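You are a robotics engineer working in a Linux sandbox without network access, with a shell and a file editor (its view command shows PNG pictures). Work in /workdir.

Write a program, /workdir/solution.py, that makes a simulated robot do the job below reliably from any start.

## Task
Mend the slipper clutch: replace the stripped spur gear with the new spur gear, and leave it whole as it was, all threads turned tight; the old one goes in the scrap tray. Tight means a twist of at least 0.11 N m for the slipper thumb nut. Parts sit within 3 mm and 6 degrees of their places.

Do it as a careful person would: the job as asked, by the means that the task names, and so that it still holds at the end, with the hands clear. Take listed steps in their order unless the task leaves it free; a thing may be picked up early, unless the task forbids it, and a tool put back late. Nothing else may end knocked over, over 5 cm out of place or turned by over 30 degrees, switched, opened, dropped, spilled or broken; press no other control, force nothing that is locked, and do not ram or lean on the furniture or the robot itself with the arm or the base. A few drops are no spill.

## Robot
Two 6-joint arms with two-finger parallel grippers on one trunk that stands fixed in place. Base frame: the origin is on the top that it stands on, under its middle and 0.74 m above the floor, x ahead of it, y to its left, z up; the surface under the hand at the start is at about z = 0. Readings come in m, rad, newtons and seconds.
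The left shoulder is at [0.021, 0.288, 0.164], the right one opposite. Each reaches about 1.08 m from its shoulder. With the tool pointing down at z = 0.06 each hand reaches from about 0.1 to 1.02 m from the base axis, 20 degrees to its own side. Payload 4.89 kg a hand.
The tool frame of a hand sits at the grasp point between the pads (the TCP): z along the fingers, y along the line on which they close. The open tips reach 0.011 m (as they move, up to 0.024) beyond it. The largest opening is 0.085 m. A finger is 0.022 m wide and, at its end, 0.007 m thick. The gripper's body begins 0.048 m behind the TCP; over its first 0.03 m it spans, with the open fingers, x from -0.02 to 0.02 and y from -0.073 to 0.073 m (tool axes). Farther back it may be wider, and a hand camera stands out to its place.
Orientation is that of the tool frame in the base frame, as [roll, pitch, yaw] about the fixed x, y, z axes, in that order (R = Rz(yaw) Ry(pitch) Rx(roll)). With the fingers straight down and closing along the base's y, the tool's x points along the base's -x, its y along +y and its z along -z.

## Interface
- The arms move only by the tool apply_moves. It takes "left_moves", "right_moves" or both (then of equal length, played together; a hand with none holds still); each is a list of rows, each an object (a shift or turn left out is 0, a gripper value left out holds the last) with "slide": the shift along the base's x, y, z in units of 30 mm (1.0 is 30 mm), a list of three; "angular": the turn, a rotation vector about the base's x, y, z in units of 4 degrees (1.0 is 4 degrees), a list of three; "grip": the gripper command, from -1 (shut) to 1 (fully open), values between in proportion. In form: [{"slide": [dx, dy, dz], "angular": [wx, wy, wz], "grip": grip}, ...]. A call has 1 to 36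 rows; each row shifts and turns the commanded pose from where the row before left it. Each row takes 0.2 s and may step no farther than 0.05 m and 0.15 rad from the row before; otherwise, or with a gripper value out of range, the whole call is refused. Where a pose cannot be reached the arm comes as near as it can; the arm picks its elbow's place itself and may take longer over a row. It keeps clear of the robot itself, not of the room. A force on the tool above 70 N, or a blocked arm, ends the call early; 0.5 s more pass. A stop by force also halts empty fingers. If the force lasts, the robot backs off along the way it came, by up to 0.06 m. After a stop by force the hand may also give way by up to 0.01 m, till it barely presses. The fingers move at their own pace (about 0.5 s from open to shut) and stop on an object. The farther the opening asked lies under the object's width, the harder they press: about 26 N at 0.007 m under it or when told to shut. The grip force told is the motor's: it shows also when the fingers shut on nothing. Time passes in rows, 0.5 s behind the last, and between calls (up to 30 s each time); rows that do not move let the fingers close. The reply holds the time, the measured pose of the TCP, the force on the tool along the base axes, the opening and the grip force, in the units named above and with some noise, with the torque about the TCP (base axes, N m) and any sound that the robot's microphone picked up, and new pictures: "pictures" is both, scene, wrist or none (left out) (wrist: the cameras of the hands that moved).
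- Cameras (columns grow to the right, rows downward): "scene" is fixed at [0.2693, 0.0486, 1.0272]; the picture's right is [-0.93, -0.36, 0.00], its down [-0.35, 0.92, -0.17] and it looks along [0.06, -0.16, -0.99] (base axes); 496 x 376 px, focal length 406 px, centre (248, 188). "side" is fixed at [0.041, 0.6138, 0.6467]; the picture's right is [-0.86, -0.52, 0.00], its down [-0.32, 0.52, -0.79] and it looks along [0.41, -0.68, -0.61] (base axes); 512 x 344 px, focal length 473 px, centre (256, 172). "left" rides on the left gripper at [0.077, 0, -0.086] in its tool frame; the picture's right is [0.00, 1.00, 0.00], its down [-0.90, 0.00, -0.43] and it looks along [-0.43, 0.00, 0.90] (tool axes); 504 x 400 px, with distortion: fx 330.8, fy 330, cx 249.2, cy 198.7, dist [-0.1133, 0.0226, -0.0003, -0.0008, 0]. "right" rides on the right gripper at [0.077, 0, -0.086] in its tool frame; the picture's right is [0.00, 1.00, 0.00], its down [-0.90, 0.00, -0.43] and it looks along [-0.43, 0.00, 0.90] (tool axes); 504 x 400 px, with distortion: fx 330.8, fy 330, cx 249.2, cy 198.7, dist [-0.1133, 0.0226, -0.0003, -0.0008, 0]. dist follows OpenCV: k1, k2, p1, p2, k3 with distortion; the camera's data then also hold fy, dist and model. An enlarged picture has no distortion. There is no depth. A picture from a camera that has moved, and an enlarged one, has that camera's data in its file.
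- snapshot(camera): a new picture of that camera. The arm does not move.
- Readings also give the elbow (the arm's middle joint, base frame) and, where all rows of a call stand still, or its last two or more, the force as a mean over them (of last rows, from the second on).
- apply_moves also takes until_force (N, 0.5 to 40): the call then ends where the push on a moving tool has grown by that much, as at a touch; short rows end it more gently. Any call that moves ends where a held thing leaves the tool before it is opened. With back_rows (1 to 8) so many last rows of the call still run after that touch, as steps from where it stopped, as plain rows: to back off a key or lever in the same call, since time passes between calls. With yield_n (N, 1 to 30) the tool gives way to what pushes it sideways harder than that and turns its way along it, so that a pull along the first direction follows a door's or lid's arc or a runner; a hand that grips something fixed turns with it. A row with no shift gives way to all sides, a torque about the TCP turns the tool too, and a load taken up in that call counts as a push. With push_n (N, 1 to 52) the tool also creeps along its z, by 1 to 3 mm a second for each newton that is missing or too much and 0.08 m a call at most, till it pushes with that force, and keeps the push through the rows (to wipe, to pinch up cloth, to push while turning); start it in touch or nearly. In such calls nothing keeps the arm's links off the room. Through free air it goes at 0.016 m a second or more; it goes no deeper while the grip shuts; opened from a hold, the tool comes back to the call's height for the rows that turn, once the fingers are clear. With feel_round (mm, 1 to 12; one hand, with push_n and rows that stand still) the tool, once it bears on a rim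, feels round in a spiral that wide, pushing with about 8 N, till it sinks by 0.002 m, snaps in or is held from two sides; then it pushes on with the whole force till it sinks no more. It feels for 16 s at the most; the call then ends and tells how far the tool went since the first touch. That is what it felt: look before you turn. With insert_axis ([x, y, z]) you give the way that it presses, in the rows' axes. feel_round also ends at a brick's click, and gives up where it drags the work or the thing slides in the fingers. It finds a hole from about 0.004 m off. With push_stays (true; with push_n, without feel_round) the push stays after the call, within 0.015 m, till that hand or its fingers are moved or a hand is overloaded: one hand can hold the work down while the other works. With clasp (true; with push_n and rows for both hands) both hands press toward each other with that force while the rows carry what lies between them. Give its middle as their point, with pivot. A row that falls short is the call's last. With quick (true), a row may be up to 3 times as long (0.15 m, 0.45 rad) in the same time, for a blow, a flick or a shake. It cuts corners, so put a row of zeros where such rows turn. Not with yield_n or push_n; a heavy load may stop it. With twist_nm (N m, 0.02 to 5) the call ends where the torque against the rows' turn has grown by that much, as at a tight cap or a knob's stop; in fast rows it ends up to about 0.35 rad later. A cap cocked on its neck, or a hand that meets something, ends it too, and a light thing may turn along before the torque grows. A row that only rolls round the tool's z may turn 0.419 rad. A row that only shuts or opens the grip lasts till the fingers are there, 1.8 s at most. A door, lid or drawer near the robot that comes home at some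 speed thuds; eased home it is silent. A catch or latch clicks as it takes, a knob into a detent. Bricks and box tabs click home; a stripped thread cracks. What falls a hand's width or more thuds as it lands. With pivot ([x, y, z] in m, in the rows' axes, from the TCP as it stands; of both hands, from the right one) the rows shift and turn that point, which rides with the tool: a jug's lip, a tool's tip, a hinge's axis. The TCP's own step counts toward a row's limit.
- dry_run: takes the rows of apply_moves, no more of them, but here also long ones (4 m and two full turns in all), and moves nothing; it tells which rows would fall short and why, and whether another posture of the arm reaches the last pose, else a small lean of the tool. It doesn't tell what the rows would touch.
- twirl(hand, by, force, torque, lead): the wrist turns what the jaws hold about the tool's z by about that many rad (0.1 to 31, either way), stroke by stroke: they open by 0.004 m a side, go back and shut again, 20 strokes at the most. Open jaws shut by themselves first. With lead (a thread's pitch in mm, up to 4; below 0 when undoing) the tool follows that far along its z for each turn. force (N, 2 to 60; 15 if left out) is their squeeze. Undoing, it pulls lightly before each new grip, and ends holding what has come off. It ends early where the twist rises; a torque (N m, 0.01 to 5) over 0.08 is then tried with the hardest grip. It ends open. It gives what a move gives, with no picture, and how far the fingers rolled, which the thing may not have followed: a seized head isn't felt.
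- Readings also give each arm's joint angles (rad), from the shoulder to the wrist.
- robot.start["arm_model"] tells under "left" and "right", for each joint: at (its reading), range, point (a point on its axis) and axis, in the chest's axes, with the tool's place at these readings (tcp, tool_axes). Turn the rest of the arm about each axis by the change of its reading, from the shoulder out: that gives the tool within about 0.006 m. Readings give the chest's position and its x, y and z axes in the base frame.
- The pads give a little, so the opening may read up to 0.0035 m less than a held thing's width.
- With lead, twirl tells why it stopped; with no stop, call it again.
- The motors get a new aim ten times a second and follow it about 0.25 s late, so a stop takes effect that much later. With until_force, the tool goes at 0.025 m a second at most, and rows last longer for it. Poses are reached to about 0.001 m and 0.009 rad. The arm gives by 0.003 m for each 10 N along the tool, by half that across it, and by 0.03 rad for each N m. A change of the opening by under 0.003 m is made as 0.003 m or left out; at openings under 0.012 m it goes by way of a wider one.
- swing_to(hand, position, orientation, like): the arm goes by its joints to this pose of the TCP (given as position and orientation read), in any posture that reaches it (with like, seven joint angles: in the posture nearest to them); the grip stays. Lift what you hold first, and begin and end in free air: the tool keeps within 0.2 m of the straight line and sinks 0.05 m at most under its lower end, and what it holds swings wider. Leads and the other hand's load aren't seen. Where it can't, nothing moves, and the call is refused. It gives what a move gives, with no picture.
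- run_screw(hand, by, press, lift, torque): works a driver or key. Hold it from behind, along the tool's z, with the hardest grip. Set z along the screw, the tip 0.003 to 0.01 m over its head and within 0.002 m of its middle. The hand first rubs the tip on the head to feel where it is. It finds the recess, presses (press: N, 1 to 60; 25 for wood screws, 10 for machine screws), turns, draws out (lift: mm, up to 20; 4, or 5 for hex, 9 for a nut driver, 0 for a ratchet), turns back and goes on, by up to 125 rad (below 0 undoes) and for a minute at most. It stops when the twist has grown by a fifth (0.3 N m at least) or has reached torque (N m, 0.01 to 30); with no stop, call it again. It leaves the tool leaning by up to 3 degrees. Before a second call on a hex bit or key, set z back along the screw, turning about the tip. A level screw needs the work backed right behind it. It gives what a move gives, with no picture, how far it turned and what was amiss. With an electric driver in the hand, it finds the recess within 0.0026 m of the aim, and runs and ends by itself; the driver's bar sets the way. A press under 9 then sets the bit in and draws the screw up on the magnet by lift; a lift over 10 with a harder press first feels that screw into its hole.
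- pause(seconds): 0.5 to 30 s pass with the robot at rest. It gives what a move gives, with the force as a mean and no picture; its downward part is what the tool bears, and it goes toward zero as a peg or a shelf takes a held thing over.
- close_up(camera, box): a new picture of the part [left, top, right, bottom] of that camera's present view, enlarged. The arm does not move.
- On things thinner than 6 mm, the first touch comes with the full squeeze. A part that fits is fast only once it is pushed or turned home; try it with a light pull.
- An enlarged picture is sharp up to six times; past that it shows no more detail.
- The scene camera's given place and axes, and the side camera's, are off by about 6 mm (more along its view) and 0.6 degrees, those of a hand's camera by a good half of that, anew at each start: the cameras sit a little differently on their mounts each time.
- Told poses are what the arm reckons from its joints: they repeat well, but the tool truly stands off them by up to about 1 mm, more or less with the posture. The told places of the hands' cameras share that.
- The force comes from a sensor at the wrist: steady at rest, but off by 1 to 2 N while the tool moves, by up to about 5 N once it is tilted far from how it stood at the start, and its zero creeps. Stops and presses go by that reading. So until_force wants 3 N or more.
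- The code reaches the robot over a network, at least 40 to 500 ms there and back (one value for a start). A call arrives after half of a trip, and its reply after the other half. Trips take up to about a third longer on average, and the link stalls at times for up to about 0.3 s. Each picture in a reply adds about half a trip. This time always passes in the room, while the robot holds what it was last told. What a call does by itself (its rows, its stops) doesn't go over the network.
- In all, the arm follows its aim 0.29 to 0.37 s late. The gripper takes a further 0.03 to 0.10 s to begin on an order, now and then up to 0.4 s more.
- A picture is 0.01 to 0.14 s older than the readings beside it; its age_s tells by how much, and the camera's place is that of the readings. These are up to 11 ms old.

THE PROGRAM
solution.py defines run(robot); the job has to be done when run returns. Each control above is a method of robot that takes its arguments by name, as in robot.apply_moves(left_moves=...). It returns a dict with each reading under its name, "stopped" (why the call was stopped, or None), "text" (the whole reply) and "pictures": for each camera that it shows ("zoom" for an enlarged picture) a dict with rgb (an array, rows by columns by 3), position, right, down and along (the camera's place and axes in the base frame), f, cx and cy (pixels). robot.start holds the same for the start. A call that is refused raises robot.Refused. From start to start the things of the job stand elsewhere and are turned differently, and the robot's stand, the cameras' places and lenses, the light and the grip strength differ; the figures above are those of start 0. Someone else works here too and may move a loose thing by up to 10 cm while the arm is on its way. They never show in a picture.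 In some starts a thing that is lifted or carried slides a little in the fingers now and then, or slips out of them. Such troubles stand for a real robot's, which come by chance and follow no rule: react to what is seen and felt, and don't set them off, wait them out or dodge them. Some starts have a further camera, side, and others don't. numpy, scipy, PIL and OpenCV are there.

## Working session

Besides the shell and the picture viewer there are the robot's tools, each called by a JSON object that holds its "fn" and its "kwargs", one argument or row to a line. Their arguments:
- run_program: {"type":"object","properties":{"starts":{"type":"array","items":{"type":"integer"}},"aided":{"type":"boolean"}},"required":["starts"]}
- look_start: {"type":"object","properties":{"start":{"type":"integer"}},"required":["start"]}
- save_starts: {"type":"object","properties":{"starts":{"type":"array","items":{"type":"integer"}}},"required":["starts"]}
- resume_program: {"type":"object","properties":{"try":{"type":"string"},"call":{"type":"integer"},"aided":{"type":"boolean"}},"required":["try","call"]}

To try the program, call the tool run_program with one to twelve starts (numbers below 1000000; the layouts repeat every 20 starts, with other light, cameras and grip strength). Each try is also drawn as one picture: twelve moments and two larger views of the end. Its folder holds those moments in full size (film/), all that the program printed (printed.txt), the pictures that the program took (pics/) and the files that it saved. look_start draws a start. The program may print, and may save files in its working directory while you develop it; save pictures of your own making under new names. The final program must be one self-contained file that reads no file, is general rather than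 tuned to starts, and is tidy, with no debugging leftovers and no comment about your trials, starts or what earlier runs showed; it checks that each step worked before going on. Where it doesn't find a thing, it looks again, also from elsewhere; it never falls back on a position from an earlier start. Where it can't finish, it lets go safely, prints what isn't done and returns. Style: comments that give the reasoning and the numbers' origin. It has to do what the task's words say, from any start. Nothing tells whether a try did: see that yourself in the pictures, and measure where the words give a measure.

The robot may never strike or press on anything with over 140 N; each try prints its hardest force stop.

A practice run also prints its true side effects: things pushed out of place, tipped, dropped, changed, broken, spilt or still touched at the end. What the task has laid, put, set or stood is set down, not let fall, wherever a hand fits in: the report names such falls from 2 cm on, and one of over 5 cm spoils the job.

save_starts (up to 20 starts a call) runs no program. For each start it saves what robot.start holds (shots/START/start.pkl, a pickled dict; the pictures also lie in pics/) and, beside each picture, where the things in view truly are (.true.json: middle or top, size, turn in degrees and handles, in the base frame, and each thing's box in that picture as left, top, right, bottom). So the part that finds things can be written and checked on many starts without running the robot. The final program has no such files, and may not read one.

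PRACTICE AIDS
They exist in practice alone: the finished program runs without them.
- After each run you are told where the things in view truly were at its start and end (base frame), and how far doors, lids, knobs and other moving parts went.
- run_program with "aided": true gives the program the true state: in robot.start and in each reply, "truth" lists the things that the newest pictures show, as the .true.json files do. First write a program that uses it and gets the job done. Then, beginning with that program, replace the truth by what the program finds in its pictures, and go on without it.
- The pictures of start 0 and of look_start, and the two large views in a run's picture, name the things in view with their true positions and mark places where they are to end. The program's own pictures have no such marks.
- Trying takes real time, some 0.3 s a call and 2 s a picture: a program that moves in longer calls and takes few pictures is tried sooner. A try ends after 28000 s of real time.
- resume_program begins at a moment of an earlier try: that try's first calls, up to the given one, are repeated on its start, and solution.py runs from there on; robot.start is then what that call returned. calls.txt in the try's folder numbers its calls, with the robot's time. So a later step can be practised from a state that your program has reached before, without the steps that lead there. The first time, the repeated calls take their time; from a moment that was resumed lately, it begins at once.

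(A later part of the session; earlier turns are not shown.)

```bash
cd /workdir; wc -l dev/main.py; cat dev/build.sh; sed -n 1,420p dev/main.py
```

```text
1448 dev/main.py
#!/bin/bash
# build.sh final | build.sh dev [patch files...]
cd /workdir
if [ "$1" = final ]; then cp dev/main.py solution.py; else shift; cat dev/main.py dev/harness.py "$@" > solution.py; fi
python3 -m py_compile solution.py && wc -l solution.py
"""Mends the slipper clutch: the stripped spur gear is swapped for the new one.

The left hand does the job, guided by its own camera. It unscrews the thumb nut, lays
nut, spring and plate on the board, sets the stripped gear down in the scrap tray, and
puts the new gear, plate, spring and nut on the shaft. Each thing is found by matching
its outline to the edges in an enlarged picture, and is looked at again just before it
is gripped and just after it is let go. A step that fails is begun again from a new look.

Lengths are in metres and angles in radians. The sizes and colours of the things are
measured in pictures of the hand camera; those of the hand come from its description.
"""
from dataclasses import dataclass, replace
from functools import cache
from itertools import islice, product

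import cv2
import numpy as np
from scipy.optimize import least_squares
from scipy.spatial.transform import Rotation as Rot

MM = 1e-3
DEG = np.pi / 180
UP = np.array([0.0, 0.0, 1.0])
FLIP = Rot.from_rotvec([0, np.pi, 0])


class Setback(Exception):
    """A step did not work out; it can be begun again."""


class NoGrasp(Setback):
    """A part was found, but there is no room for the fingers round it."""


# ------------------------------------------------------------------------- geometry

def wrap(angle, middle=0.0, period=2 * np.pi):
    return (angle - middle + period / 2) % period - period / 2 + middle


def unit(vector):
    return vector / np.linalg.norm(vector)


def about_z(angle):
    return Rot.from_rotvec(angle * UP)


def turn_between(a, b):
    """The shortest turn that takes the unit vector a to the unit vector b."""
    normal = np.cross(a, b)
    sine = np.linalg.norm(normal)
    return Rot.from_rotvec(normal / max(sine, 1e-9) * np.arctan2(sine, a @ b))


def pointing_down(yaw, lean=0.0):
    """A tool orientation. At yaw 0 the fingers close along y and the camera is on the
    robot's side; the lean is about the closing line, and above 0 it lifts the camera."""
    return about_z(yaw) * Rot.from_rotvec([0, lean, 0]) * FLIP


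@dataclass(frozen=True, eq=False)
class Pose:
    """A place and an orientation; for a thing that was seen, also how well it matched."""
    p: np.ndarray
    R: Rot = Rot.identity()
    score: float = 0.0

    @property
    def axis(self):
        return self.R.apply(UP)

    @property
    def yaw(self):
        x = self.R.apply([1, 0, 0])
        return np.arctan2(x[1], x[0])

    def world(self, points):
        return self.R.apply(points) + self.p

    def local(self, points):
        return self.R.inv().apply(points - self.p)

    def carrying(self, inner):
        return Pose(self.world(inner.p), self.R * inner.R)

    def relative(self, outer):
        return Pose(self.local(outer.p), self.R.inv() * outer.R)

    def shifted(self, shift):
        return replace(self, p=self.p + shift)

    def at(self, z):
        return Pose(at_height(self.p, z), self.R)

    def no_lower_than(self, z):
        return self.at(max(z, self.p[2]))


def at_height(point, z):
    return np.array([point[0], point[1], z])


def apart(a, b):
    """The distance between two points as seen from above."""
    return np.hypot(a[0] - b[0], a[1] - b[1])


def ring(radius, z, count, middle=(0, 0)):
    """Rows of (point, direction) round a level circle."""
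    a = np.arange(count) * 2 * np.pi / count
    return np.column_stack([middle[0] + radius * np.cos(a), middle[1] + radius * np.sin(a),
                            np.full(count, z), -np.sin(a), np.cos(a), np.zeros(count)])


# ----------------------------------------------------------------------- the things

@dataclass(frozen=True, eq=False)
class Part:
    """A round part, about its middle, with z along its axis."""
    name: str
    width: float
    height: float
    drums: tuple    # (radius, low, high) of the cylinders that it shows, less their chamfers
    bore: tuple     # (radius, z) of the rim of its bore
    colours: tuple  # its tints (see there); for a shiny part also those to which glare bleaches it
    seat: float     # the height of its middle when it is home on the shaft
    bite: float     # how far past its middle the finger tips go
    holes: int = 0  # a gear's teeth make no clean outline, so it is matched by its holes
    shiny: bool = False  # glare can turn its flat top quite white

    def outline(self, eye):
        """Rows of (point, direction) along the edges that can be seen from eye."""
        face = np.copysign(self.bore[1], eye[2])
        lines = [ring(self.bore[0], face, 20)] if self.bore[0] else []
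        if self.holes:
            middles = ring(HOLE_CIRCLE, 0, self.holes)
            return np.vstack(lines + [ring(HOLE_RADIUS, face, 10, m) for m in middles])
        off_axis, bearing = np.hypot(eye[0], eye[1]), np.arctan2(eye[1], eye[0])
        for radius, low, high in self.drums:
            lines += [ring(radius, low, 44), ring(radius, high, 44)]
            if off_axis > radius:
                count = int((high - low) * off_axis / np.linalg.norm(eye) / (1.2 * MM))
                flanks = bearing + np.array([1, -1]) * np.arccos(radius / off_axis)
                lines += [[radius * np.cos(a), radius * np.sin(a), z, 0, 0, 1]
                          for a, z in product(flanks, np.linspace(low, high, count + 2)[1:-1])]
        return self.visible(np.vstack(lines), eye)

    def skin(self, eye):
        """Points on the faces and flanks that can be seen from eye."""
        radius, low, high = self.drums[0]
        middle = (radius + self.bore[0]) / 2
        rings = [ring(middle, low, 16), ring(middle, high, 16), ring(radius, (low + high) / 2, 32)]
        return self.visible(np.vstack(rings), eye)[:, :3]

    def visible(self, lines, eye):
        """Drops the points whose line of sight goes more than 0.2 mm deep through a drum."""
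        p, sight = lines[:, :3], eye - lines[:, :3]
        nearest = -(p * sight)[:, :2].sum(1) / (sight * sight)[:, :2].sum(1)
        hidden = np.zeros(len(p), bool)
        for radius, low, high in self.drums:
            faces = np.array([[low + 0.2 * MM], [high - 0.2 * MM]])
            enter, leave = np.sort((faces - p[:, 2]) / sight[:, 2], axis=0).clip(0)
            closest = p + nearest.clip(enter, leave)[:, None] * sight
            hidden |= (leave > enter) & (np.hypot(*closest.T[:2]) < radius - 0.2 * MM)
        return lines[~hidden]

    def half_height(self, axis):
        """How far it extends above and below its middle with its axis so."""
        return abs(axis[2]) * self.height / 2 + np.hypot(axis[0], axis[1]) * self.width / 2


class Coil(Part):
    """A spring: near its axis it looks like a drum, but from the side only its four turns stand out."""

    @staticmethod
    def end_on(eye):
        return abs(unit(eye)[2]) > np.cos(55 * DEG)

    def outline(self, eye):
        if self.end_on(eye):
            return super().outline(eye)
        radius, half_wire, climb = 5 * MM, 0.9 * MM, 3 * MM / (2 * np.pi)
        turns, bearing = np.array([-5, -1.45, 1.45, 5]) * MM, np.arctan2(eye[1], eye[0])
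        return np.array([[radius * np.cos(bearing + a), radius * np.sin(bearing + a), z + edge + climb * a,
                          -np.sin(bearing + a), np.cos(bearing + a), climb / radius]
                         for a, z, edge in product(np.linspace(-45, 45, 9) * DEG, turns,
                                                   (-half_wire, half_wire))])

    def skin(self, eye):
        return super().skin(eye) if self.end_on(eye) else self.outline(eye)[:, :3]


@dataclass(frozen=True, eq=False)
class Slab:
    """A rectangular thing, about the middle of its top, with y along its long side."""
    name: str
    rims: tuple     # half sizes of the rectangles that its top shows, the outer one first
    colours: tuple
    top: float      # the height of its top where it belongs
    holes = 0
    shiny = False

    @property
    def width(self):
        return 2 * self.rims[0][1]

    def outline(self, eye):
        along = np.linspace(-0.8, 0.8, 16)  # the corners are rounded and left out
        return np.array([line for (x, y), side, t in product(self.rims, (1, -1), along)
                         for line in ([side * x, t * y, 0, 0, 1, 0], [t * x, side * y, 0, 1, 0, 0])])


BOARD = Slab("board", ((0.100, 0.220),), colours=((0.20, 0.36),), top=0.009)
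BASE = Slab("gearbox", ((0.042, 0.066),), colours=((-0.35, -0.17),), top=0.017)
TRAY = Slab("scrap tray", ((0.038, 0.046), (0.035, 0.043)), colours=((1.36, -0.05),), top=0.027)
TRAY_DEPTH = 0.015
TABLE_TINT = (0.04, 0.08)

# The finger tips end 1 to 2 mm above a part's underside, so that they stay off what it lies on.
HUB = Part("hub", 0.032, 0.004, ((0.016, 0.0019, 0.002),), (0, 0),
           colours=((0.03, 0.06),), seat=0.079, bite=0.0)
OLD_GEAR = Part("stripped gear", 0.051, 0.008, ((0.024, -0.004, 0.004),), (0.0028, 0.004),
                colours=((0.32, 0.36),), seat=0.085, bite=0.003, holes=10)
NEW_GEAR = replace(OLD_GEAR, name="new gear", colours=((0.04, 0.10),), bite=0.004)
PLATE = Part("plate", 0.032, 0.009, ((0.01596, -0.0042, 0.004),), (0.0028, 0.0046),
             colours=((1.77, 0.04), (0.8, 0.05), (0.42, 0.04)), seat=0.0935, bite=0.003, shiny=True)
SPRING = Coil("spring", 0.014, 0.014, ((0.00625, -0.0054, 0.0057),), (0.0045, 0.005),
              colours=((0.07, 0.13),), seat=0.105, bite=0.0055)
NUT = Part("thumb nut", 0.024, 0.014, ((0.012, -0.0026, 0.0064), (0.007, -0.007, -0.003)),
           (0.0028, 0.007), colours=((0.36, 1.08), (0.08, 0.76)), seat=0.119, bite=0.0045, shiny=True)
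HOLE_CIRCLE, HOLE_RADIUS = 19.5 * MM, 2.08 * MM
HOLE_PITCH = 36 * DEG       # holes and teeth repeat at this angle

SHAFT_TIP = 0.122
PITCH_MM = 0.8              # of the shaft's M5 thread
THREAD = 6 * PITCH_MM * MM  # the nut comes off after six turns
# The gearbox as blocks (x, y, half x, half y, top) about the shaft, with the pinion toward -y:
# foot, vise, the vise's knob, housing and pinion.
GEARBOX = ((0, -0.004, 0.042, 0.066, 0.021), (0, 0.015, 0.042, 0.028, 0.042),
           (-0.05, 0.017, 0.008, 0.011, 0.042), (0, -0.005, 0.027, 0.052, 0.073),
           (0, -0.032, 0.009, 0.009, 0.091))
# The leaflet stands behind the board and leans away from it by 27 degrees.
LEAFLET_FOOT, LEAFLET_SLOPE, LEAFLET_TOP = 0.108, 2.0, 0.27

TIGHT = 0.17                # N m: the 0.11 asked for, and three times the sensor's noise on top


# --------------------------------------------------------------------------- seeing

GOOD_MATCH = 0.42           # an outline scores 0.5 to 0.8 on its thing and under 0.3 elsewhere
PART_MATCH = 0.25           # for an outline that is partly hidden, at a place that is known


class View:
    """A picture and its camera; mount is the camera's true shift and turn from its told pose."""

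    def __init__(self, picture, mount=np.zeros(6)):
        self.picture = picture
        told = np.column_stack([picture["right"], picture["down"], picture["along"]])
        self.origin = picture["position"] + told @ mount[:3]
        self.axes = told @ Rot.from_rotvec(mount[3:]).as_matrix()
        self.focal = np.array([picture["f"], picture.get("fy", picture["f"])])
        self.centre = np.array([picture["cx"], picture["cy"]])
        self.dist = np.array(picture.get("dist", np.zeros(5)), float)
        self.fields = {}

    def project(self, points):
        local = (points - self.origin) @ self.axes
        xy = local[..., :2] / np.maximum(local[..., 2:], MM)
        if self.dist.any():
            k1, k2, _, _, k3 = self.dist
            r2 = np.minimum((xy ** 2).sum(-1, keepdims=True), 1.5)  # the lens model ends there
            xy = xy * (1 + r2 * (k1 + r2 * (k2 + r2 * k3)))
        return xy * self.focal + self.centre

    def scale(self, point):
        """Pixels for each metre at that point."""
        return self.focal[0] / max((point - self.origin) @ self.axes[:, 2], MM)

    def sample(self, image, points, border=cv2.BORDER_CONSTANT):
        pixels = self.project(points).astype(np.float32)
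        pixels = pixels.reshape(-1, *pixels.shape[-2:])
        return cv2.remap(image, pixels, None, cv2.INTER_LINEAR, borderMode=border)

    def colours_at(self, points):
        return self.sample(self.picture["rgb"], points)

    def edges(self, blur):
        """The edges as (cos, sin) of twice their normal's angle, blurred by so many pixels.

        They are taken from log colours and scaled to the strongest one nearby, so a faint
        edge counts as much as a bright one, down to three times the picture's grain.
        """
        if not self.fields:
            image = cv2.GaussianBlur(np.log(self.picture["rgb"].astype(np.float32) + 20), (0, 0), 1.2)
            image = 1.5 * image - image.mean(2, keepdims=True)  # hue counts more than shading
            gx, gy = cv2.Sobel(image, -1, 1, 0), cv2.Sobel(image, -1, 0, 1)
            field = np.dstack([(gx * gx - gy * gy).sum(2), (2 * gx * gy).sum(2)])
            power = np.linalg.norm(field, axis=2) + 1e-9
            self.fields[0] = field / (cv2.dilate(power, np.ones((5, 5))) + 9 * np.median(power))[..., None]
        blur = max(round(blur), 1)
        if blur not in self.fields:
            gain = float(np.hypot(1, blur / 1.1))  # keeps a lone edge at its height
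            self.fields[blur] = cv2.GaussianBlur(self.fields[0], (0, 0), blur) * gain
        return self.fields[blur]


def tints(rgb):
    """Log red/green and log green/blue, which hardly change with the light's strength."""
    log = np.log(rgb.astype(np.float32) + 8)
    return log[..., :2] - log[..., 1:]


def white_balance(rgb):
    """Gains that take out a camera's cast, told by the grey table that fills most of a whole picture."""
    seen = tints(cv2.blur(rgb, (5, 5))).reshape(-1, 2)
    table = np.median(seen[np.linalg.norm(seen - np.median(seen, axis=0), axis=1) < 0.15], axis=0)
    red, blue = TABLE_TINT - table
    gains = np.exp([red, 0, -blue], dtype=np.float32)
    return gains / gains.min()  # none under 1, so that glare stays bright


def balanced(picture, gains):
    return {**picture, "rgb": picture["rgb"] * gains}


def coloured_like(thing, rgb):
    """Grain and reflections scatter a tint by about 0.1; strong tints also fade where a channel clips."""
    seen = tints(rgb)
    alike = [np.linalg.norm(seen - tint, axis=-1) < 0.19 + 0.18 * np.dot(tint, tint)
             for tint in thing.colours]
    return np.any(alike, axis=0) | (thing.shiny & (rgb[..., :2].min(-1) > 240))


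def colour_fits(part, view, pose):
    """A quarter of the skin is enough, since glare can turn a whole face white."""
    skin = pose.world(part.skin(pose.local(view.origin)))
    return coloured_like(part, view.colours_at(skin)).mean() > 0.25


def match(thing, views, pose, steps, blur):
    """How well the outline lies on edges after each step (shift, tilt and spin) from pose."""
    turns = Rot.from_rotvec(steps[:, 3:] * [1, 1, 0]) * Rot.from_rotvec(steps[:, 5:] * UP)
    frames = (pose.R * turns).as_matrix().transpose(0, 2, 1)
    scores = []
    for view in views:
        lines = thing.outline(pose.local(view.origin))
        points = lines[:, :3] @ frames + (pose.p + steps[:, :3])[:, None]
        way = view.project(points + 0.1 * MM * lines[:, 3:] @ frames) - view.project(points)
        u, v = way[..., 0], way[..., 1]
        field = view.sample(view.edges(blur * view.scale(pose.p)), points)
        along = (field[..., 0] * (v * v - u * u) - field[..., 1] * 2 * u * v) / (u * u + v * v + 1e-9)
        # Seen edge-on, a gear's holes shrink to a line that any straight edge would match.
        facing = np.abs(frames[:, 2] @ unit(view.origin - pose.p)) if thing.holes else 1.0
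        scores.append(along.clip(-0.3, 1.2).mean(1) * np.clip(4 * facing - 1, 0, 1))
    return np.mean(scores, axis=0)


def strongest(poses):
    return max(poses, key=lambda pose: pose.score)


def fit(thing, views, pose, reach, rise=0.0, tilt=0.0, spin=0.0):
    """The best match within reach (level), rise (along the first line of sight), tilt and spin.

    Steps are scattered over the whole range on blurred edges; the best few that differ are
    then closed in on, by the cross-entropy method, while the blur shrinks.
    """
    rng = np.random.default_rng(0)
    sight = views[0].origin - pose.p
    mixing = np.eye(6)
    mixing[2, :3] = sight / sight[2]
    cell = max(1.2 * MM, 3 / views[0].scale(pose.p))
    lever = cell / (thing.width / 2)
    depth = lever * sight[2] if len(views) == 1 else 2 * cell  # one view tells depth by size alone
    grain = np.array([cell, cell, depth, 3 * lever, 3 * lever, lever])
    span = np.array([reach, reach, rise, tilt, tilt, spin])

    def best(steps, blur, count):
        return steps[np.argsort(-match(thing, views, pose, steps @ mixing, blur))[:count]]

    count = int(np.clip(2 * np.prod(np.maximum(2 * span / grain, 1)), 200, 6000))
    seeds, found = best(rng.uniform(-span, span, (count, 6)), 0.6 * cell, 100), []
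    while len(seeds) and len(found) < 4:
        mean = seeds[0]
        seeds = seeds[np.linalg.norm((seeds - mean) / grain, axis=1) > 1.5]
        spread = np.diag(np.minimum(span, grain) ** 2)
        for blur in np.geomspace(cell / 2, cell / 8, 10):
            elite = best(rng.multivariate_normal(mean, spread, 100).clip(-span, span), blur, 12)
            spread = 0.25 * spread + 0.75 * (elite - mean).T @ (elite - mean) / len(elite)
            mean = elite.mean(0)
        step = mean @ mixing
        there = Pose(pose.p + step[:3], pose.R * Rot.from_rotvec(step[3:] * [1, 1, 0]) * about_z(step[5]))
        found.append(replace(there, score=match(thing, views, there, np.zeros((1, 6)), cell / 8)[0]))
    return strongest(found)


def fit_part(part, views, pose, reach, rise=0.0, tilt=0.0):
    return fit(part, views, pose, reach, rise, tilt, HOLE_PITCH * 0.55 if part.holes else 0.0)


def attitudes(part):
    """Orientations such that any way the part can lie is within 25 degrees of one of them."""
    lies = [(0, 0), *product([45], range(0, 360, 60)), *product([90], range(0, 180, 45))]
    upright = [Rot.from_euler("yz", lie, degrees=True) for lie in lies]
    return upright + [R * FLIP for R in upright if part is NUT]


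class Plan:
    """A picture redrawn as a map, from straight above, of the level through middle."""

    def __init__(self, view, middle, half, cell, last_row=np.inf):
        ticks = np.arange(-half, half, cell)
        self.cell, self.level = cell, middle[2]
        self.points = middle + np.stack(np.meshgrid(ticks, ticks, [0.0], indexing="ij"), -1)[:, :, 0]
        rgb = view.picture["rgb"]
        self.rgb = view.sample(cv2.GaussianBlur(rgb, (0, 0), 0.8), self.points, cv2.BORDER_REPLICATE)
        pixels = view.project(self.points)
        self.seen = ((pixels > 1) & (pixels < [rgb.shape[1] - 2, min(rgb.shape[0] - 2, last_row)])).all(-1)
```

```bash
cd /workdir; sed -n 420,900p dev/main.py
```

```text
        self.seen = ((pixels > 1) & (pixels < [rgb.shape[1] - 2, min(rgb.shape[0] - 2, last_row)])).all(-1)

    def mask(self, thing):
        return coloured_like(thing, self.rgb) & self.seen

    def near(self, point, radius):
        return np.linalg.norm(self.points - point, axis=-1) < radius

    def mean(self, image, size):
        return cv2.blur(image.astype(np.float32), (int(size / self.cell) | 1,) * 2)

    def gearbox(self):
        """The middle of the blue that has wood all round it, unlike the blue on arms and leaflet."""
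        blue = (tints(self.rgb)[..., 0] < -0.17) & self.seen
        wood = self.mean(self.mask(BOARD), 0.22)
        merit = np.minimum(self.mean(blue, 0.13), 0.1) * (wood > 0.3) * wood
        if merit.max() < 0.01:
            return None
        peak = self.points.reshape(-1, 3)[merit.argmax()]
        return self.rectangle(blue & self.near(peak, 0.11), 0.06)

    def rectangle(self, mask, gap):
        """The pose of the rectangle round the largest patch of mask, with gaps up to gap closed."""
        patch = cv2.morphologyEx(mask.astype(np.uint8), cv2.MORPH_OPEN, np.ones((2, 2)))
        joined = cv2.dilate(patch, np.ones((int(gap / self.cell),) * 2))
        count, labels = cv2.connectedComponents(joined)
        if count < 2:
            return None
        inside = (labels == np.bincount(labels[patch > 0]).argmax()) & (patch > 0)
        points = self.points[inside][:, :2].astype(np.float32)
        middle, (across, along), degrees = cv2.minAreaRect(points / MM)
        yaw = degrees * DEG + (np.pi / 2 if across > along else 0)
        return Pose(np.append(np.array(middle) * MM, self.level), about_z(wrap(yaw, 0, np.pi)))

    def changed_since(self, earlier):
        """Where the colour is 15 % outside what the earlier plan has within 3 mm."""
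        now, then = (np.log(plan.rgb.astype(np.float32) + 8) for plan in (self, earlier))
        near = np.ones((2 * round(3 * MM / self.cell) + 1,) * 2)
        beyond = np.maximum(cv2.erode(then, near) - now, now - cv2.dilate(then, near))
        return (beyond.max(-1) > 0.15) & self.seen & earlier.seen

    def blobs(self, part, weight, count):
        """The likeliest places: patches of the part's colour that differ from most of their surround."""
        light = np.log(self.rgb.astype(np.float32).mean(2) + 8)
        texture = np.abs(light - self.mean(light, 8 * MM))  # all that tells steel from the grey table
        inner = self.mean(np.dstack([tints(self.rgb), light / 2, 5 * texture]), 0.7 * part.width)
        ways = np.round(ring((part.width + 6 * MM) / self.cell, 0, 8)[:, :2]).astype(int)
        contrast = [np.linalg.norm(inner - np.roll(inner, way, (0, 1)), axis=-1) for way in ways]
        merit = np.sort(contrast, axis=0)[1] * self.mean(self.mask(part), 0.7 * part.width) * weight
        for _ in range(count):
            if merit.max() < 0.03:
                return
            patch = self.near(self.points.reshape(-1, 3)[merit.argmax()], 0.6 * part.width + 6 * MM)
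            middle = self.points[patch & (merit > 0.5 * merit.max())].mean(0)
            merit[patch] = 0
            yield middle


def solve_mount(sightings, top):
    """The camera's mount and the place of one point of known height, from its pixels in several views.

    Returns also each view's miss. The weights are the fit's precision and the mount's stated play.
    """
    def misses(x):
        point = np.append(x[6:], top[2])
        views = [(View(picture, x[:6]), pixel) for picture, pixel in sightings]
        off = [(view.project(point) - pixel) / view.scale(point) / (0.15 * MM) for view, pixel in views]
        return np.concatenate(off + [x[:3] / (5 * MM), x[3:6] / (0.4 * DEG)])

    answer = least_squares(misses, np.append(np.zeros(6), top[:2]), x_scale=MM, loss="soft_l1")
    left = np.linalg.norm(answer.fun[:-6].reshape(-1, 2), axis=1) * 0.15 * MM
    return answer.x[:6], np.append(answer.x[6:], top[2]), left


# --------------------------------------------------------------------------- moving

CARRY = 0.175               # TCP height at which the fingers and their load clear the nut by 1 cm
ABOVE_ALL = 0.38            # TCP height at which the hand clears the leaflet too
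HOVER = 0.035               # a last look is taken from this far before a grasp
LEANS = (-40 * DEG, 50 * DEG)  # beyond these the camera or the wrist comes as low as the fingers
TOUCH, GUARD = 4, 6         # N: a touch that is meant, and one that is not; the sensor is off by 2


def finger_reach(opening):
    """How far the tips stand beyond the TCP: the fingers swing forward as they close."""
    return np.interp(opening, [0.024, 0.032, 0.050, 0.060, 0.085], [0.0238, 0.023, 0.0206, 0.0185, 0.0106])


def grip_depth(part):
    """How far beyond the TCP the middle of a well gripped part is."""
    return finger_reach(part.width) - part.bite


@cache
def hand_points(opening):
    """Points on the outside of fingers, body, camera and wrist, in the tool frame."""
    points = []
    # At each distance back from the tip: a finger's thickness and half its breadth.
    for back, thickness, half in ((0, 0.0075, 0.011), (0.005, 0.008, 0.011), (0.012, 0.012, 0.011),
                                  (0.022, 0.015, 0.011), (0.034, 0.017, 0.014), (0.045, 0.030, 0.020),
                                  (0.057, 0.042, 0.020)):
        outside = min(opening / 2 + thickness, 0.073)
        points += [(x, side * y, finger_reach(opening) - back) for x, side, y in product(
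            np.linspace(-half, half, 5), (1, -1), np.linspace(opening / 2, outside, 4))]
    # The undersides are sampled every 5 mm, so that the shaft cannot slip between the points.
    points += product(np.linspace(-0.02, 0.02, 9), np.linspace(-0.075, 0.075, 31), [-0.048])
    points += product(np.linspace(0.025, 0.1, 16), np.linspace(-0.0275, 0.0275, 12), [-0.07])
    points += product((-0.02, 0.02), np.linspace(-0.075, 0.075, 11), [-0.078])
    points += product([0.1], np.linspace(-0.025, 0.025, 5), [-0.1])
    wrist = [ring(radius, z, 20)[:, :3] for radius, z in ((0.04, -0.08), (0.045, -0.13), (0.065, -0.19))]
    return np.vstack([points] + wrist)


class Arm:
    """Moves one arm between poses, and remembers where the rows so far have sent it."""

    def __init__(self, robot, side):
        self.robot, self.side, self.reply = robot, side, robot.start
        self.foot = np.array(robot.start["arm_model"][side]["point"][0])
        self.aim = self.pose

    def read(self, name):
        return np.array(self.reply[f"{self.side}_{name}"])

    @property
    def pose(self):
        return Pose(self.read("position"), Rot.from_euler("xyz", self.read("orientation")))

    @property
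    def stopped(self):
        return self.reply["stopped"] or ""

    def split(self, R):
        """Yaw and lean. The last joint's 350 degrees of yaw are centred on the first joint's heading."""
        lean = turn_between(-UP, R.apply(UP))
        yaw = (lean.inv() * R * FLIP.inv()).as_rotvec()[2]
        return np.append(lean.as_rotvec()[:2], wrap(yaw, -self.read("joint angles")[0]))

    @property
    def upright(self):
        """The present orientation without its lean."""
        return pointing_down(self.split(self.aim.R)[2])

    def rows(self, start, end, step, turn):
        """Rows along the straight line, turning the way round that the wrist can follow."""
        a, b = self.split(start.R), self.split(end.R)
        count = int(max(np.linalg.norm(end.p - start.p) / step, np.abs(b - a).sum() / turn)) + 1
        angles = np.linspace(a, b, count + 1)
        R = Rot.from_rotvec(angles * [1, 1, 0]) * Rot.from_rotvec(angles * UP)
        return [{"slide": ((end.p - start.p) / count / 0.03).tolist(), "angular": (w / (4 * DEG)).tolist()}
                for w in (R[1:] * R[:-1].inv()).as_rotvec()]

    def wrist(self, tool):
        """The middles of the wrist's three housings, from the hand on, as the arm model has them.

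        The last stands square to the arm's plane, which passes 20 degrees beside the arm's foot.
        """
        first = tool.world([0, 0, -0.242])
        aside = about_z(110 * DEG).apply(unit((first - self.foot) * [1, 1, 0]))
        second = first + 0.1 * unit(np.cross(aside, tool.axis))
        return first, second, second + 0.127 * aside

    def can_reach(self, *poses):
        poses = (self.aim,) + poses
        rows = [row for a, b in zip(poses, poses[1:]) for row in self.rows(a, b, 0.15, 0.8)]
        return "fall short" not in self.robot.dry_run(**{f"{self.side}_moves": rows[:36]})["text"]

    def play(self, rows, **options):
        self.reply = self.robot.apply_moves(**{f"{self.side}_moves": rows}, **options)

    def go(self, goal, step=0.03, **options):
        """Whether it got there. A move can fall short without a stop, so that is measured and made up."""
        for _ in range(2):
            rows = self.rows(self.aim, goal, step, 0.14)
            for first in range(0, len(rows), 36):
                self.play(rows[first:first + 36], **options)
                if self.stopped:
                    self.aim = self.pose
                    return False
            off = goal.relative(self.pose)
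            if np.linalg.norm(off.p) < 3 * MM and off.R.magnitude() < 3 * DEG:
                self.aim = goal if np.linalg.norm(off.p) < 1.5 * MM else self.pose
                return True
            self.aim = self.pose
        return False

    def settle(self, goal, point=np.zeros(3)):
        """Brings a point of the tool frame to goal; the joints stick by up to 1 mm, so it takes nudges."""
        for _ in range(4):
            miss = goal - self.pose.world(point)
            if np.hypot(miss[0], miss[1]) < 0.35 * MM and abs(miss[2]) < 0.7 * MM:
                return
            if not self.go(self.aim.shifted(miss if np.linalg.norm(miss) > 1.5 * MM else 0.7 * miss)):
                return

    def grip(self, opening):
        self.play([{"grip": float(np.clip(2 * opening / 0.085 - 1, -1, 1))}])

    def feel_round(self):
        self.play([{}] * 3, push_n=5, feel_round=2.5, insert_axis=[0, 0, -1])
        self.aim = self.pose

    def twirl(self, **options):
        self.reply = self.robot.twirl(hand=self.side, **options)
        self.aim = self.pose

    def resting_twist(self):
        """The torque about the vertical, averaged over four readings to halve its 0.02 N m of noise."""
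        readings = []
        for _ in range(4):
            self.reply = self.robot.pause(seconds=0.5)
            readings.append(self.read("ft_torque")[2])
        return np.mean(readings)


class Camera:
    """The camera on an arm's hand."""

    def __init__(self, arm):
        self.arm, self.mount = arm, np.zeros(6)
        self.lens = arm.robot.start["pictures"][arm.side]
        self.gains = white_balance(self.lens["rgb"])
        self.place = arm.pose.local(self.lens["position"])
        self.ways = {way: arm.pose.R.inv().apply(self.lens[way]) for way in ("right", "down", "along")}

    def whole(self):
        picture = self.arm.robot.snapshot(camera=self.arm.side)["pictures"][self.arm.side]
        return View(balanced(picture, self.gains), self.mount)

    def zoom(self, point, radius):
        """An enlarged view of a ball round point, or None if that is outside the picture."""
        tool = self.arm.pose
        ways = {way: tool.R.apply(vector) for way, vector in self.ways.items()}
        view = View({**self.lens, **ways, "position": tool.world(self.place)}, self.mount)
        size, pixel = np.array(self.lens["rgb"].shape[1::-1]), view.project(point)
        if (pixel < 0).any() or (pixel > size).any():
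            return None
        half = size * np.clip(radius * view.scale(point) / size[1], 1 / 12, 1 / 2)  # sharp up to six times
        middle = pixel.clip(half, size - half)
        box = [int(edge) for edge in (*(middle - half), *(middle + half))]
        picture = self.arm.robot.close_up(camera=self.arm.side, box=box)["pictures"]["zoom"]
        return View(balanced(picture, self.gains), self.mount)

    def see(self, part, pose, reach, rise=0.0, tilt=0.0, least=GOOD_MATCH):
        """The part's pose if it is near pose, else None.

        One view tells height and tilt less well than they are known beforehand, so they
        are changed, by up to rise and tilt, only if that matches clearly better.
        """
        view = self.zoom(pose.p, part.width / 2 + reach + rise / 2 + 4 * MM)
        if view is None:
            return None
        found = fit_part(part, [view], pose, reach)
        if rise or tilt:
            free = fit_part(part, [view], found if found.score > least else pose, reach, rise, tilt)
            # A leaning drum mimics the spring's helix, so there it has to be far better.
            found = free if free.score > found.score + (0.15 if part is SPRING else 0.03) else found
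        return found if found.score > least and colour_fits(part, view, found) else None


@dataclass(frozen=True, eq=False)
class Block:
    """Something in the hand's way: a rectangle grown by a radius, reaching from the table up to top."""
    pose: Pose
    half: tuple
    radius: float
    top: float

    def distance(self, points):
        local = np.abs((points - self.pose.p) @ about_z(self.pose.yaw).as_matrix())[..., :2]
        return np.linalg.norm(np.maximum(local - self.half, 0), axis=-1) - self.radius


# -------------------------------------------------------------------------- the job

class Job:
    TRIES = 7

    def __init__(self, robot):
        self.robot = robot
        self.arm = Arm(robot, "left")
        self.camera = Camera(self.arm)
        self.where = {}         # the last seen pose of each thing that lies somewhere
        self.shaft = None       # the shaft's foot on the table, turned as the gearbox is
        self.first_views = {}   # how the table looked from each outlook before anything was moved
        self.leaflet = LEAFLET_FOOT  # moves back if a part is found beyond it
        self.peg = []           # a block for the peg on which the new gear waits
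        self.spent = []         # spots on the board that turned out not to be free
        self.balked = []        # grasps on the way to which the hand met something
        self.held = None        # the part in the fingers ...
        self.hold = None        # ... and its pose in the tool frame
        self.mesh = None        # the spin at which the stripped gear meshed with the pinion
        self.twist = 0.0        # N m with which the nut was last turned

    def run(self):
        steps = [("finding the gearbox", self.survey),
                 ("finding the new gear and the tray", self.take_stock)]
        steps += [(f"taking off the {part.name}", lambda part=part: self.take_off(part))
                  for part in (NUT, SPRING, PLATE)]
        steps += [("putting the stripped gear in the tray", self.scrap)]
        steps += [("fitting the new gear", lambda: self.fit_on(NEW_GEAR, HUB)),
                  ("fitting the plate", lambda: self.fit_on(PLATE, NEW_GEAR)),
                  ("fitting the spring", lambda: self.fit_on(SPRING, PLATE)),
                  ("screwing on the thumb nut", self.fit_nut),
                  ("tightening the thumb nut", self.tighten),
                  ("checking the tray", self.check_tray)]
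        while steps and self.persist(*steps[0]):
            steps.pop(0)
        if self.held:
            self.persist(f"setting down the {self.held.name}", self.park)
        self.persist("moving clear", self.move_clear)
        if steps:
            print("Not done: " + "; ".join(name for name, _ in steps))
        else:
            print(f"The clutch is mended, with its thumb nut tightened to {self.twist:.2f} N m.")

    def persist(self, name, step):
        for attempt in range(self.TRIES):
            try:
                if attempt:
                    self.back_off()
                step()
                return True
            except (Setback, self.robot.Refused) as setback:
                print(f"{name}: {setback}")
        return False

    # ---- what is in the way

    def blocks(self, without=None):
        """All that stands on the board or the table."""
        blocks = self.gearbox_blocks() + self.peg + [Block(self.shaft, (0, 0), 2.5 * MM, SHAFT_TIP)]
        for thing, pose in self.where.items():
            if thing is TRAY:
                x, y = TRAY.rims[0]
                walls = [((side * x, 0, 0), (0, y)) for side in (1, -1)]
                walls += [((0, side * y, 0), (x, 0)) for side in (1, -1)]
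                blocks += [Block(pose.carrying(Pose(np.array(middle) * 0.96)), half, 1.5 * MM, pose.p[2])
                           for middle, half in walls]
                blocks.append(Block(pose, (x, y), 0, pose.p[2] - TRAY_DEPTH))
            elif isinstance(thing, Part) and thing is not without:
                blocks.append(Block(Pose(pose.p), (0, 0), thing.width / 2,
                                    pose.p[2] + thing.half_height(pose.axis)))
        return blocks

    def gearbox_blocks(self):
        return [Block(self.shaft.carrying(Pose(np.array([x, y, 0]))), (half_x, half_y), 0, top)
                for x, y, half_x, half_y, top in GEARBOX]

    def board_block(self):
        return Block(self.where[BOARD], BOARD.rims[0], 0, BOARD.top)

    def solid_at(self, point):
        """Whether the point is inside the gearbox or the board."""
        blocks = self.gearbox_blocks() + [self.board_block()]
        return any(block.distance(point) <= 0 and point[2] < block.top for block in blocks)

    def ahead(self, points):
        """How far points are from the board's middle line, toward the leaflet."""
        return (points - self.where[BOARD].p) @ self.where[BOARD].R.apply([1, 0, 0])

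    def ground(self, points, blocks):
        """The height of what is under each point, or within 1.5 mm of that."""
        height = ((self.ahead(points) - self.leaflet) * LEAFLET_SLOPE).clip(0, LEAFLET_TOP)
        for block in blocks + [self.board_block()]:
            height = np.maximum(height, (block.distance(points) < 1.5 * MM) * block.top)
        return height

    def overlap(self, tool, hand, blocks):
        """How far the hand would have to rise to stay 1 mm above everything."""
        points = tool.world(hand)
        return max((self.ground(points, blocks) + MM - points[:, 2]).max(), 0.0)

    def reachable(self, tool):
        """A dry run minds neither the leaflet nor that the hand meets its own wrist at a 60 degree lean."""
        wrist, underside = self.arm.wrist(tool), ring(0.055, -0.03, 12)[:, :3]
        return (tool.axis @ unit(wrist[2] - wrist[1]) < np.sin(35 * DEG)
                and not any(self.overlap(Pose(housing), underside, []) for housing in wrist)
                and self.arm.can_reach(tool.no_lower_than(CARRY), tool))

    @property
    def work_yaw(self):
        """The fingers close across the gearbox, clear of the pinion, with the wrist near mid range."""
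        return wrap(self.shaft.yaw + np.pi / 2, -50 * DEG, np.pi)

    # ---- going about

    def check_load(self):
        widest = self.arm.read("opening") + 5 * MM  # it reads up to 3.5 mm under a held thing's width
        if self.held and ("left the tool" in self.arm.stopped or self.held.width > widest):
            lost, self.held = self.held, None
            raise Setback(f"the {lost.name} slipped out of the fingers")

    def try_move(self, goal, **options):
        arrived = self.arm.go(goal, **options)
        self.check_load()
        return arrived

    def move(self, goal, **options):
        if not self.try_move(goal, **options):
            raise Setback("the hand was stopped on its way")

    def travel(self, goal):
        """Up, across and down. The way down ends at a touch, in case something has been moved."""
        start = self.arm.aim
        in_line = apart(start.p, goal.p) < 8 * MM and (start.R.inv() * goal.R).magnitude() < 6 * DEG
        level = max(min(start.p[2], CARRY) if in_line else CARRY, goal.p[2])
        if start.p[2] < min(level, CARRY) - 3 * MM:
            self.move(start.at(min(level, CARRY)))
        elif start.p[2] > level + 0.05:
            self.try_move(goal.at(start.p[2]))  # may be out of reach, and need not be met
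        self.move(goal.at(level))
        if goal.p[2] < level:
            self.move(goal, until_force=GUARD)

    def back_off(self):
        """Straight up, with the load if it comes freely and without it if it is caught."""
        self.arm.aim = self.arm.pose
        above = self.arm.aim.no_lower_than(CARRY)
        if self.held and not self.try_move(above, until_force=GUARD):
            self.let_go()
        self.move(above)

    def move_clear(self):
        if self.held:
            self.arm.go(self.arm.aim.at(0.02), step=2 * MM, until_force=TOUCH)
            self.let_go()
        self.travel(Pose(at_height(self.arm.aim.p, ABOVE_ALL), self.arm.upright))

    # ---- finding things

    def survey(self):
        """Clears the right arm away, finds the gearbox and calibrates the hand camera on its nut."""
        other = Arm(self.robot, "right")
        other.go(other.aim.at(0.52), step=0.045)
        other.go(Pose(np.array([0.47, -0.28, 0.52]), other.aim.R), step=0.045)
        self.move(self.arm.aim.at(ABOVE_ALL), step=0.045)
        for view in self.wide_views():
            plan = Plan(view, np.array([0.35, 0, BASE.top]), 0.55, 4 * MM)
            base = plan.gearbox()
            if base is None:
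                continue
            wood = plan.rectangle(plan.mask(BOARD) & plan.near(base.p, 0.26), 0.02)
            self.where[BOARD] = Pose(at_height(base.p, BOARD.top), wood.R)  # near enough to aim by
            view = self.overview()
            if self.map_out(view):
                self.calibrate()
                self.map_out(View(view.picture, self.camera.mount))
                return
        raise Setback("the gearbox is not in any picture")

    def wide_views(self):
        """The fixed cameras' views, then the hand camera's from places over the table."""
        for name in ("scene", "side"):
            if name in self.robot.start["pictures"]:
                picture = self.robot.snapshot(camera=name)["pictures"][name]
                yield View(balanced(picture, white_balance(picture["rgb"])))
        for x, y in product((0.3, 0.45), (0.0, 0.2, -0.1)):
            self.travel(Pose(np.array([x, y, ABOVE_ALL]), pointing_down(0, 0.2)))
            yield self.camera.whole()

    def overview(self, x=0.0, y=0.0):
        """From here the whole board is in the picture above the fingers, and those clear the leaflet."""
        board = self.where[BOARD]
        place = at_height(board.world([x + 0.04, y, 0]), 0.31)
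        self.travel(Pose(place, pointing_down(board.yaw, 0.2)))
        return self.camera.whole()

    def plan_of(self, view, z, middle=None):
        """The open fingers come into the picture below row 245."""
        middle = view.origin if middle is None else middle
        return Plan(view, at_height(middle, z), 0.36, 1.5 * MM, last_row=245)

    def map_out(self, view):
        """Whether board and gearbox are in this overview; notes where they are, and the tray too."""
        plan = self.plan_of(view, BOARD.top)
        board, base = plan.rectangle(plan.mask(BOARD), 0.01), self.plan_of(view, BASE.top).gearbox()
        if board is None or base is None:
            return False
        board = fit(BOARD, [view], board, 0.015, spin=6 * DEG)
        # The housing can hide so much of the foot's blue that its length is taken for its breadth.
```

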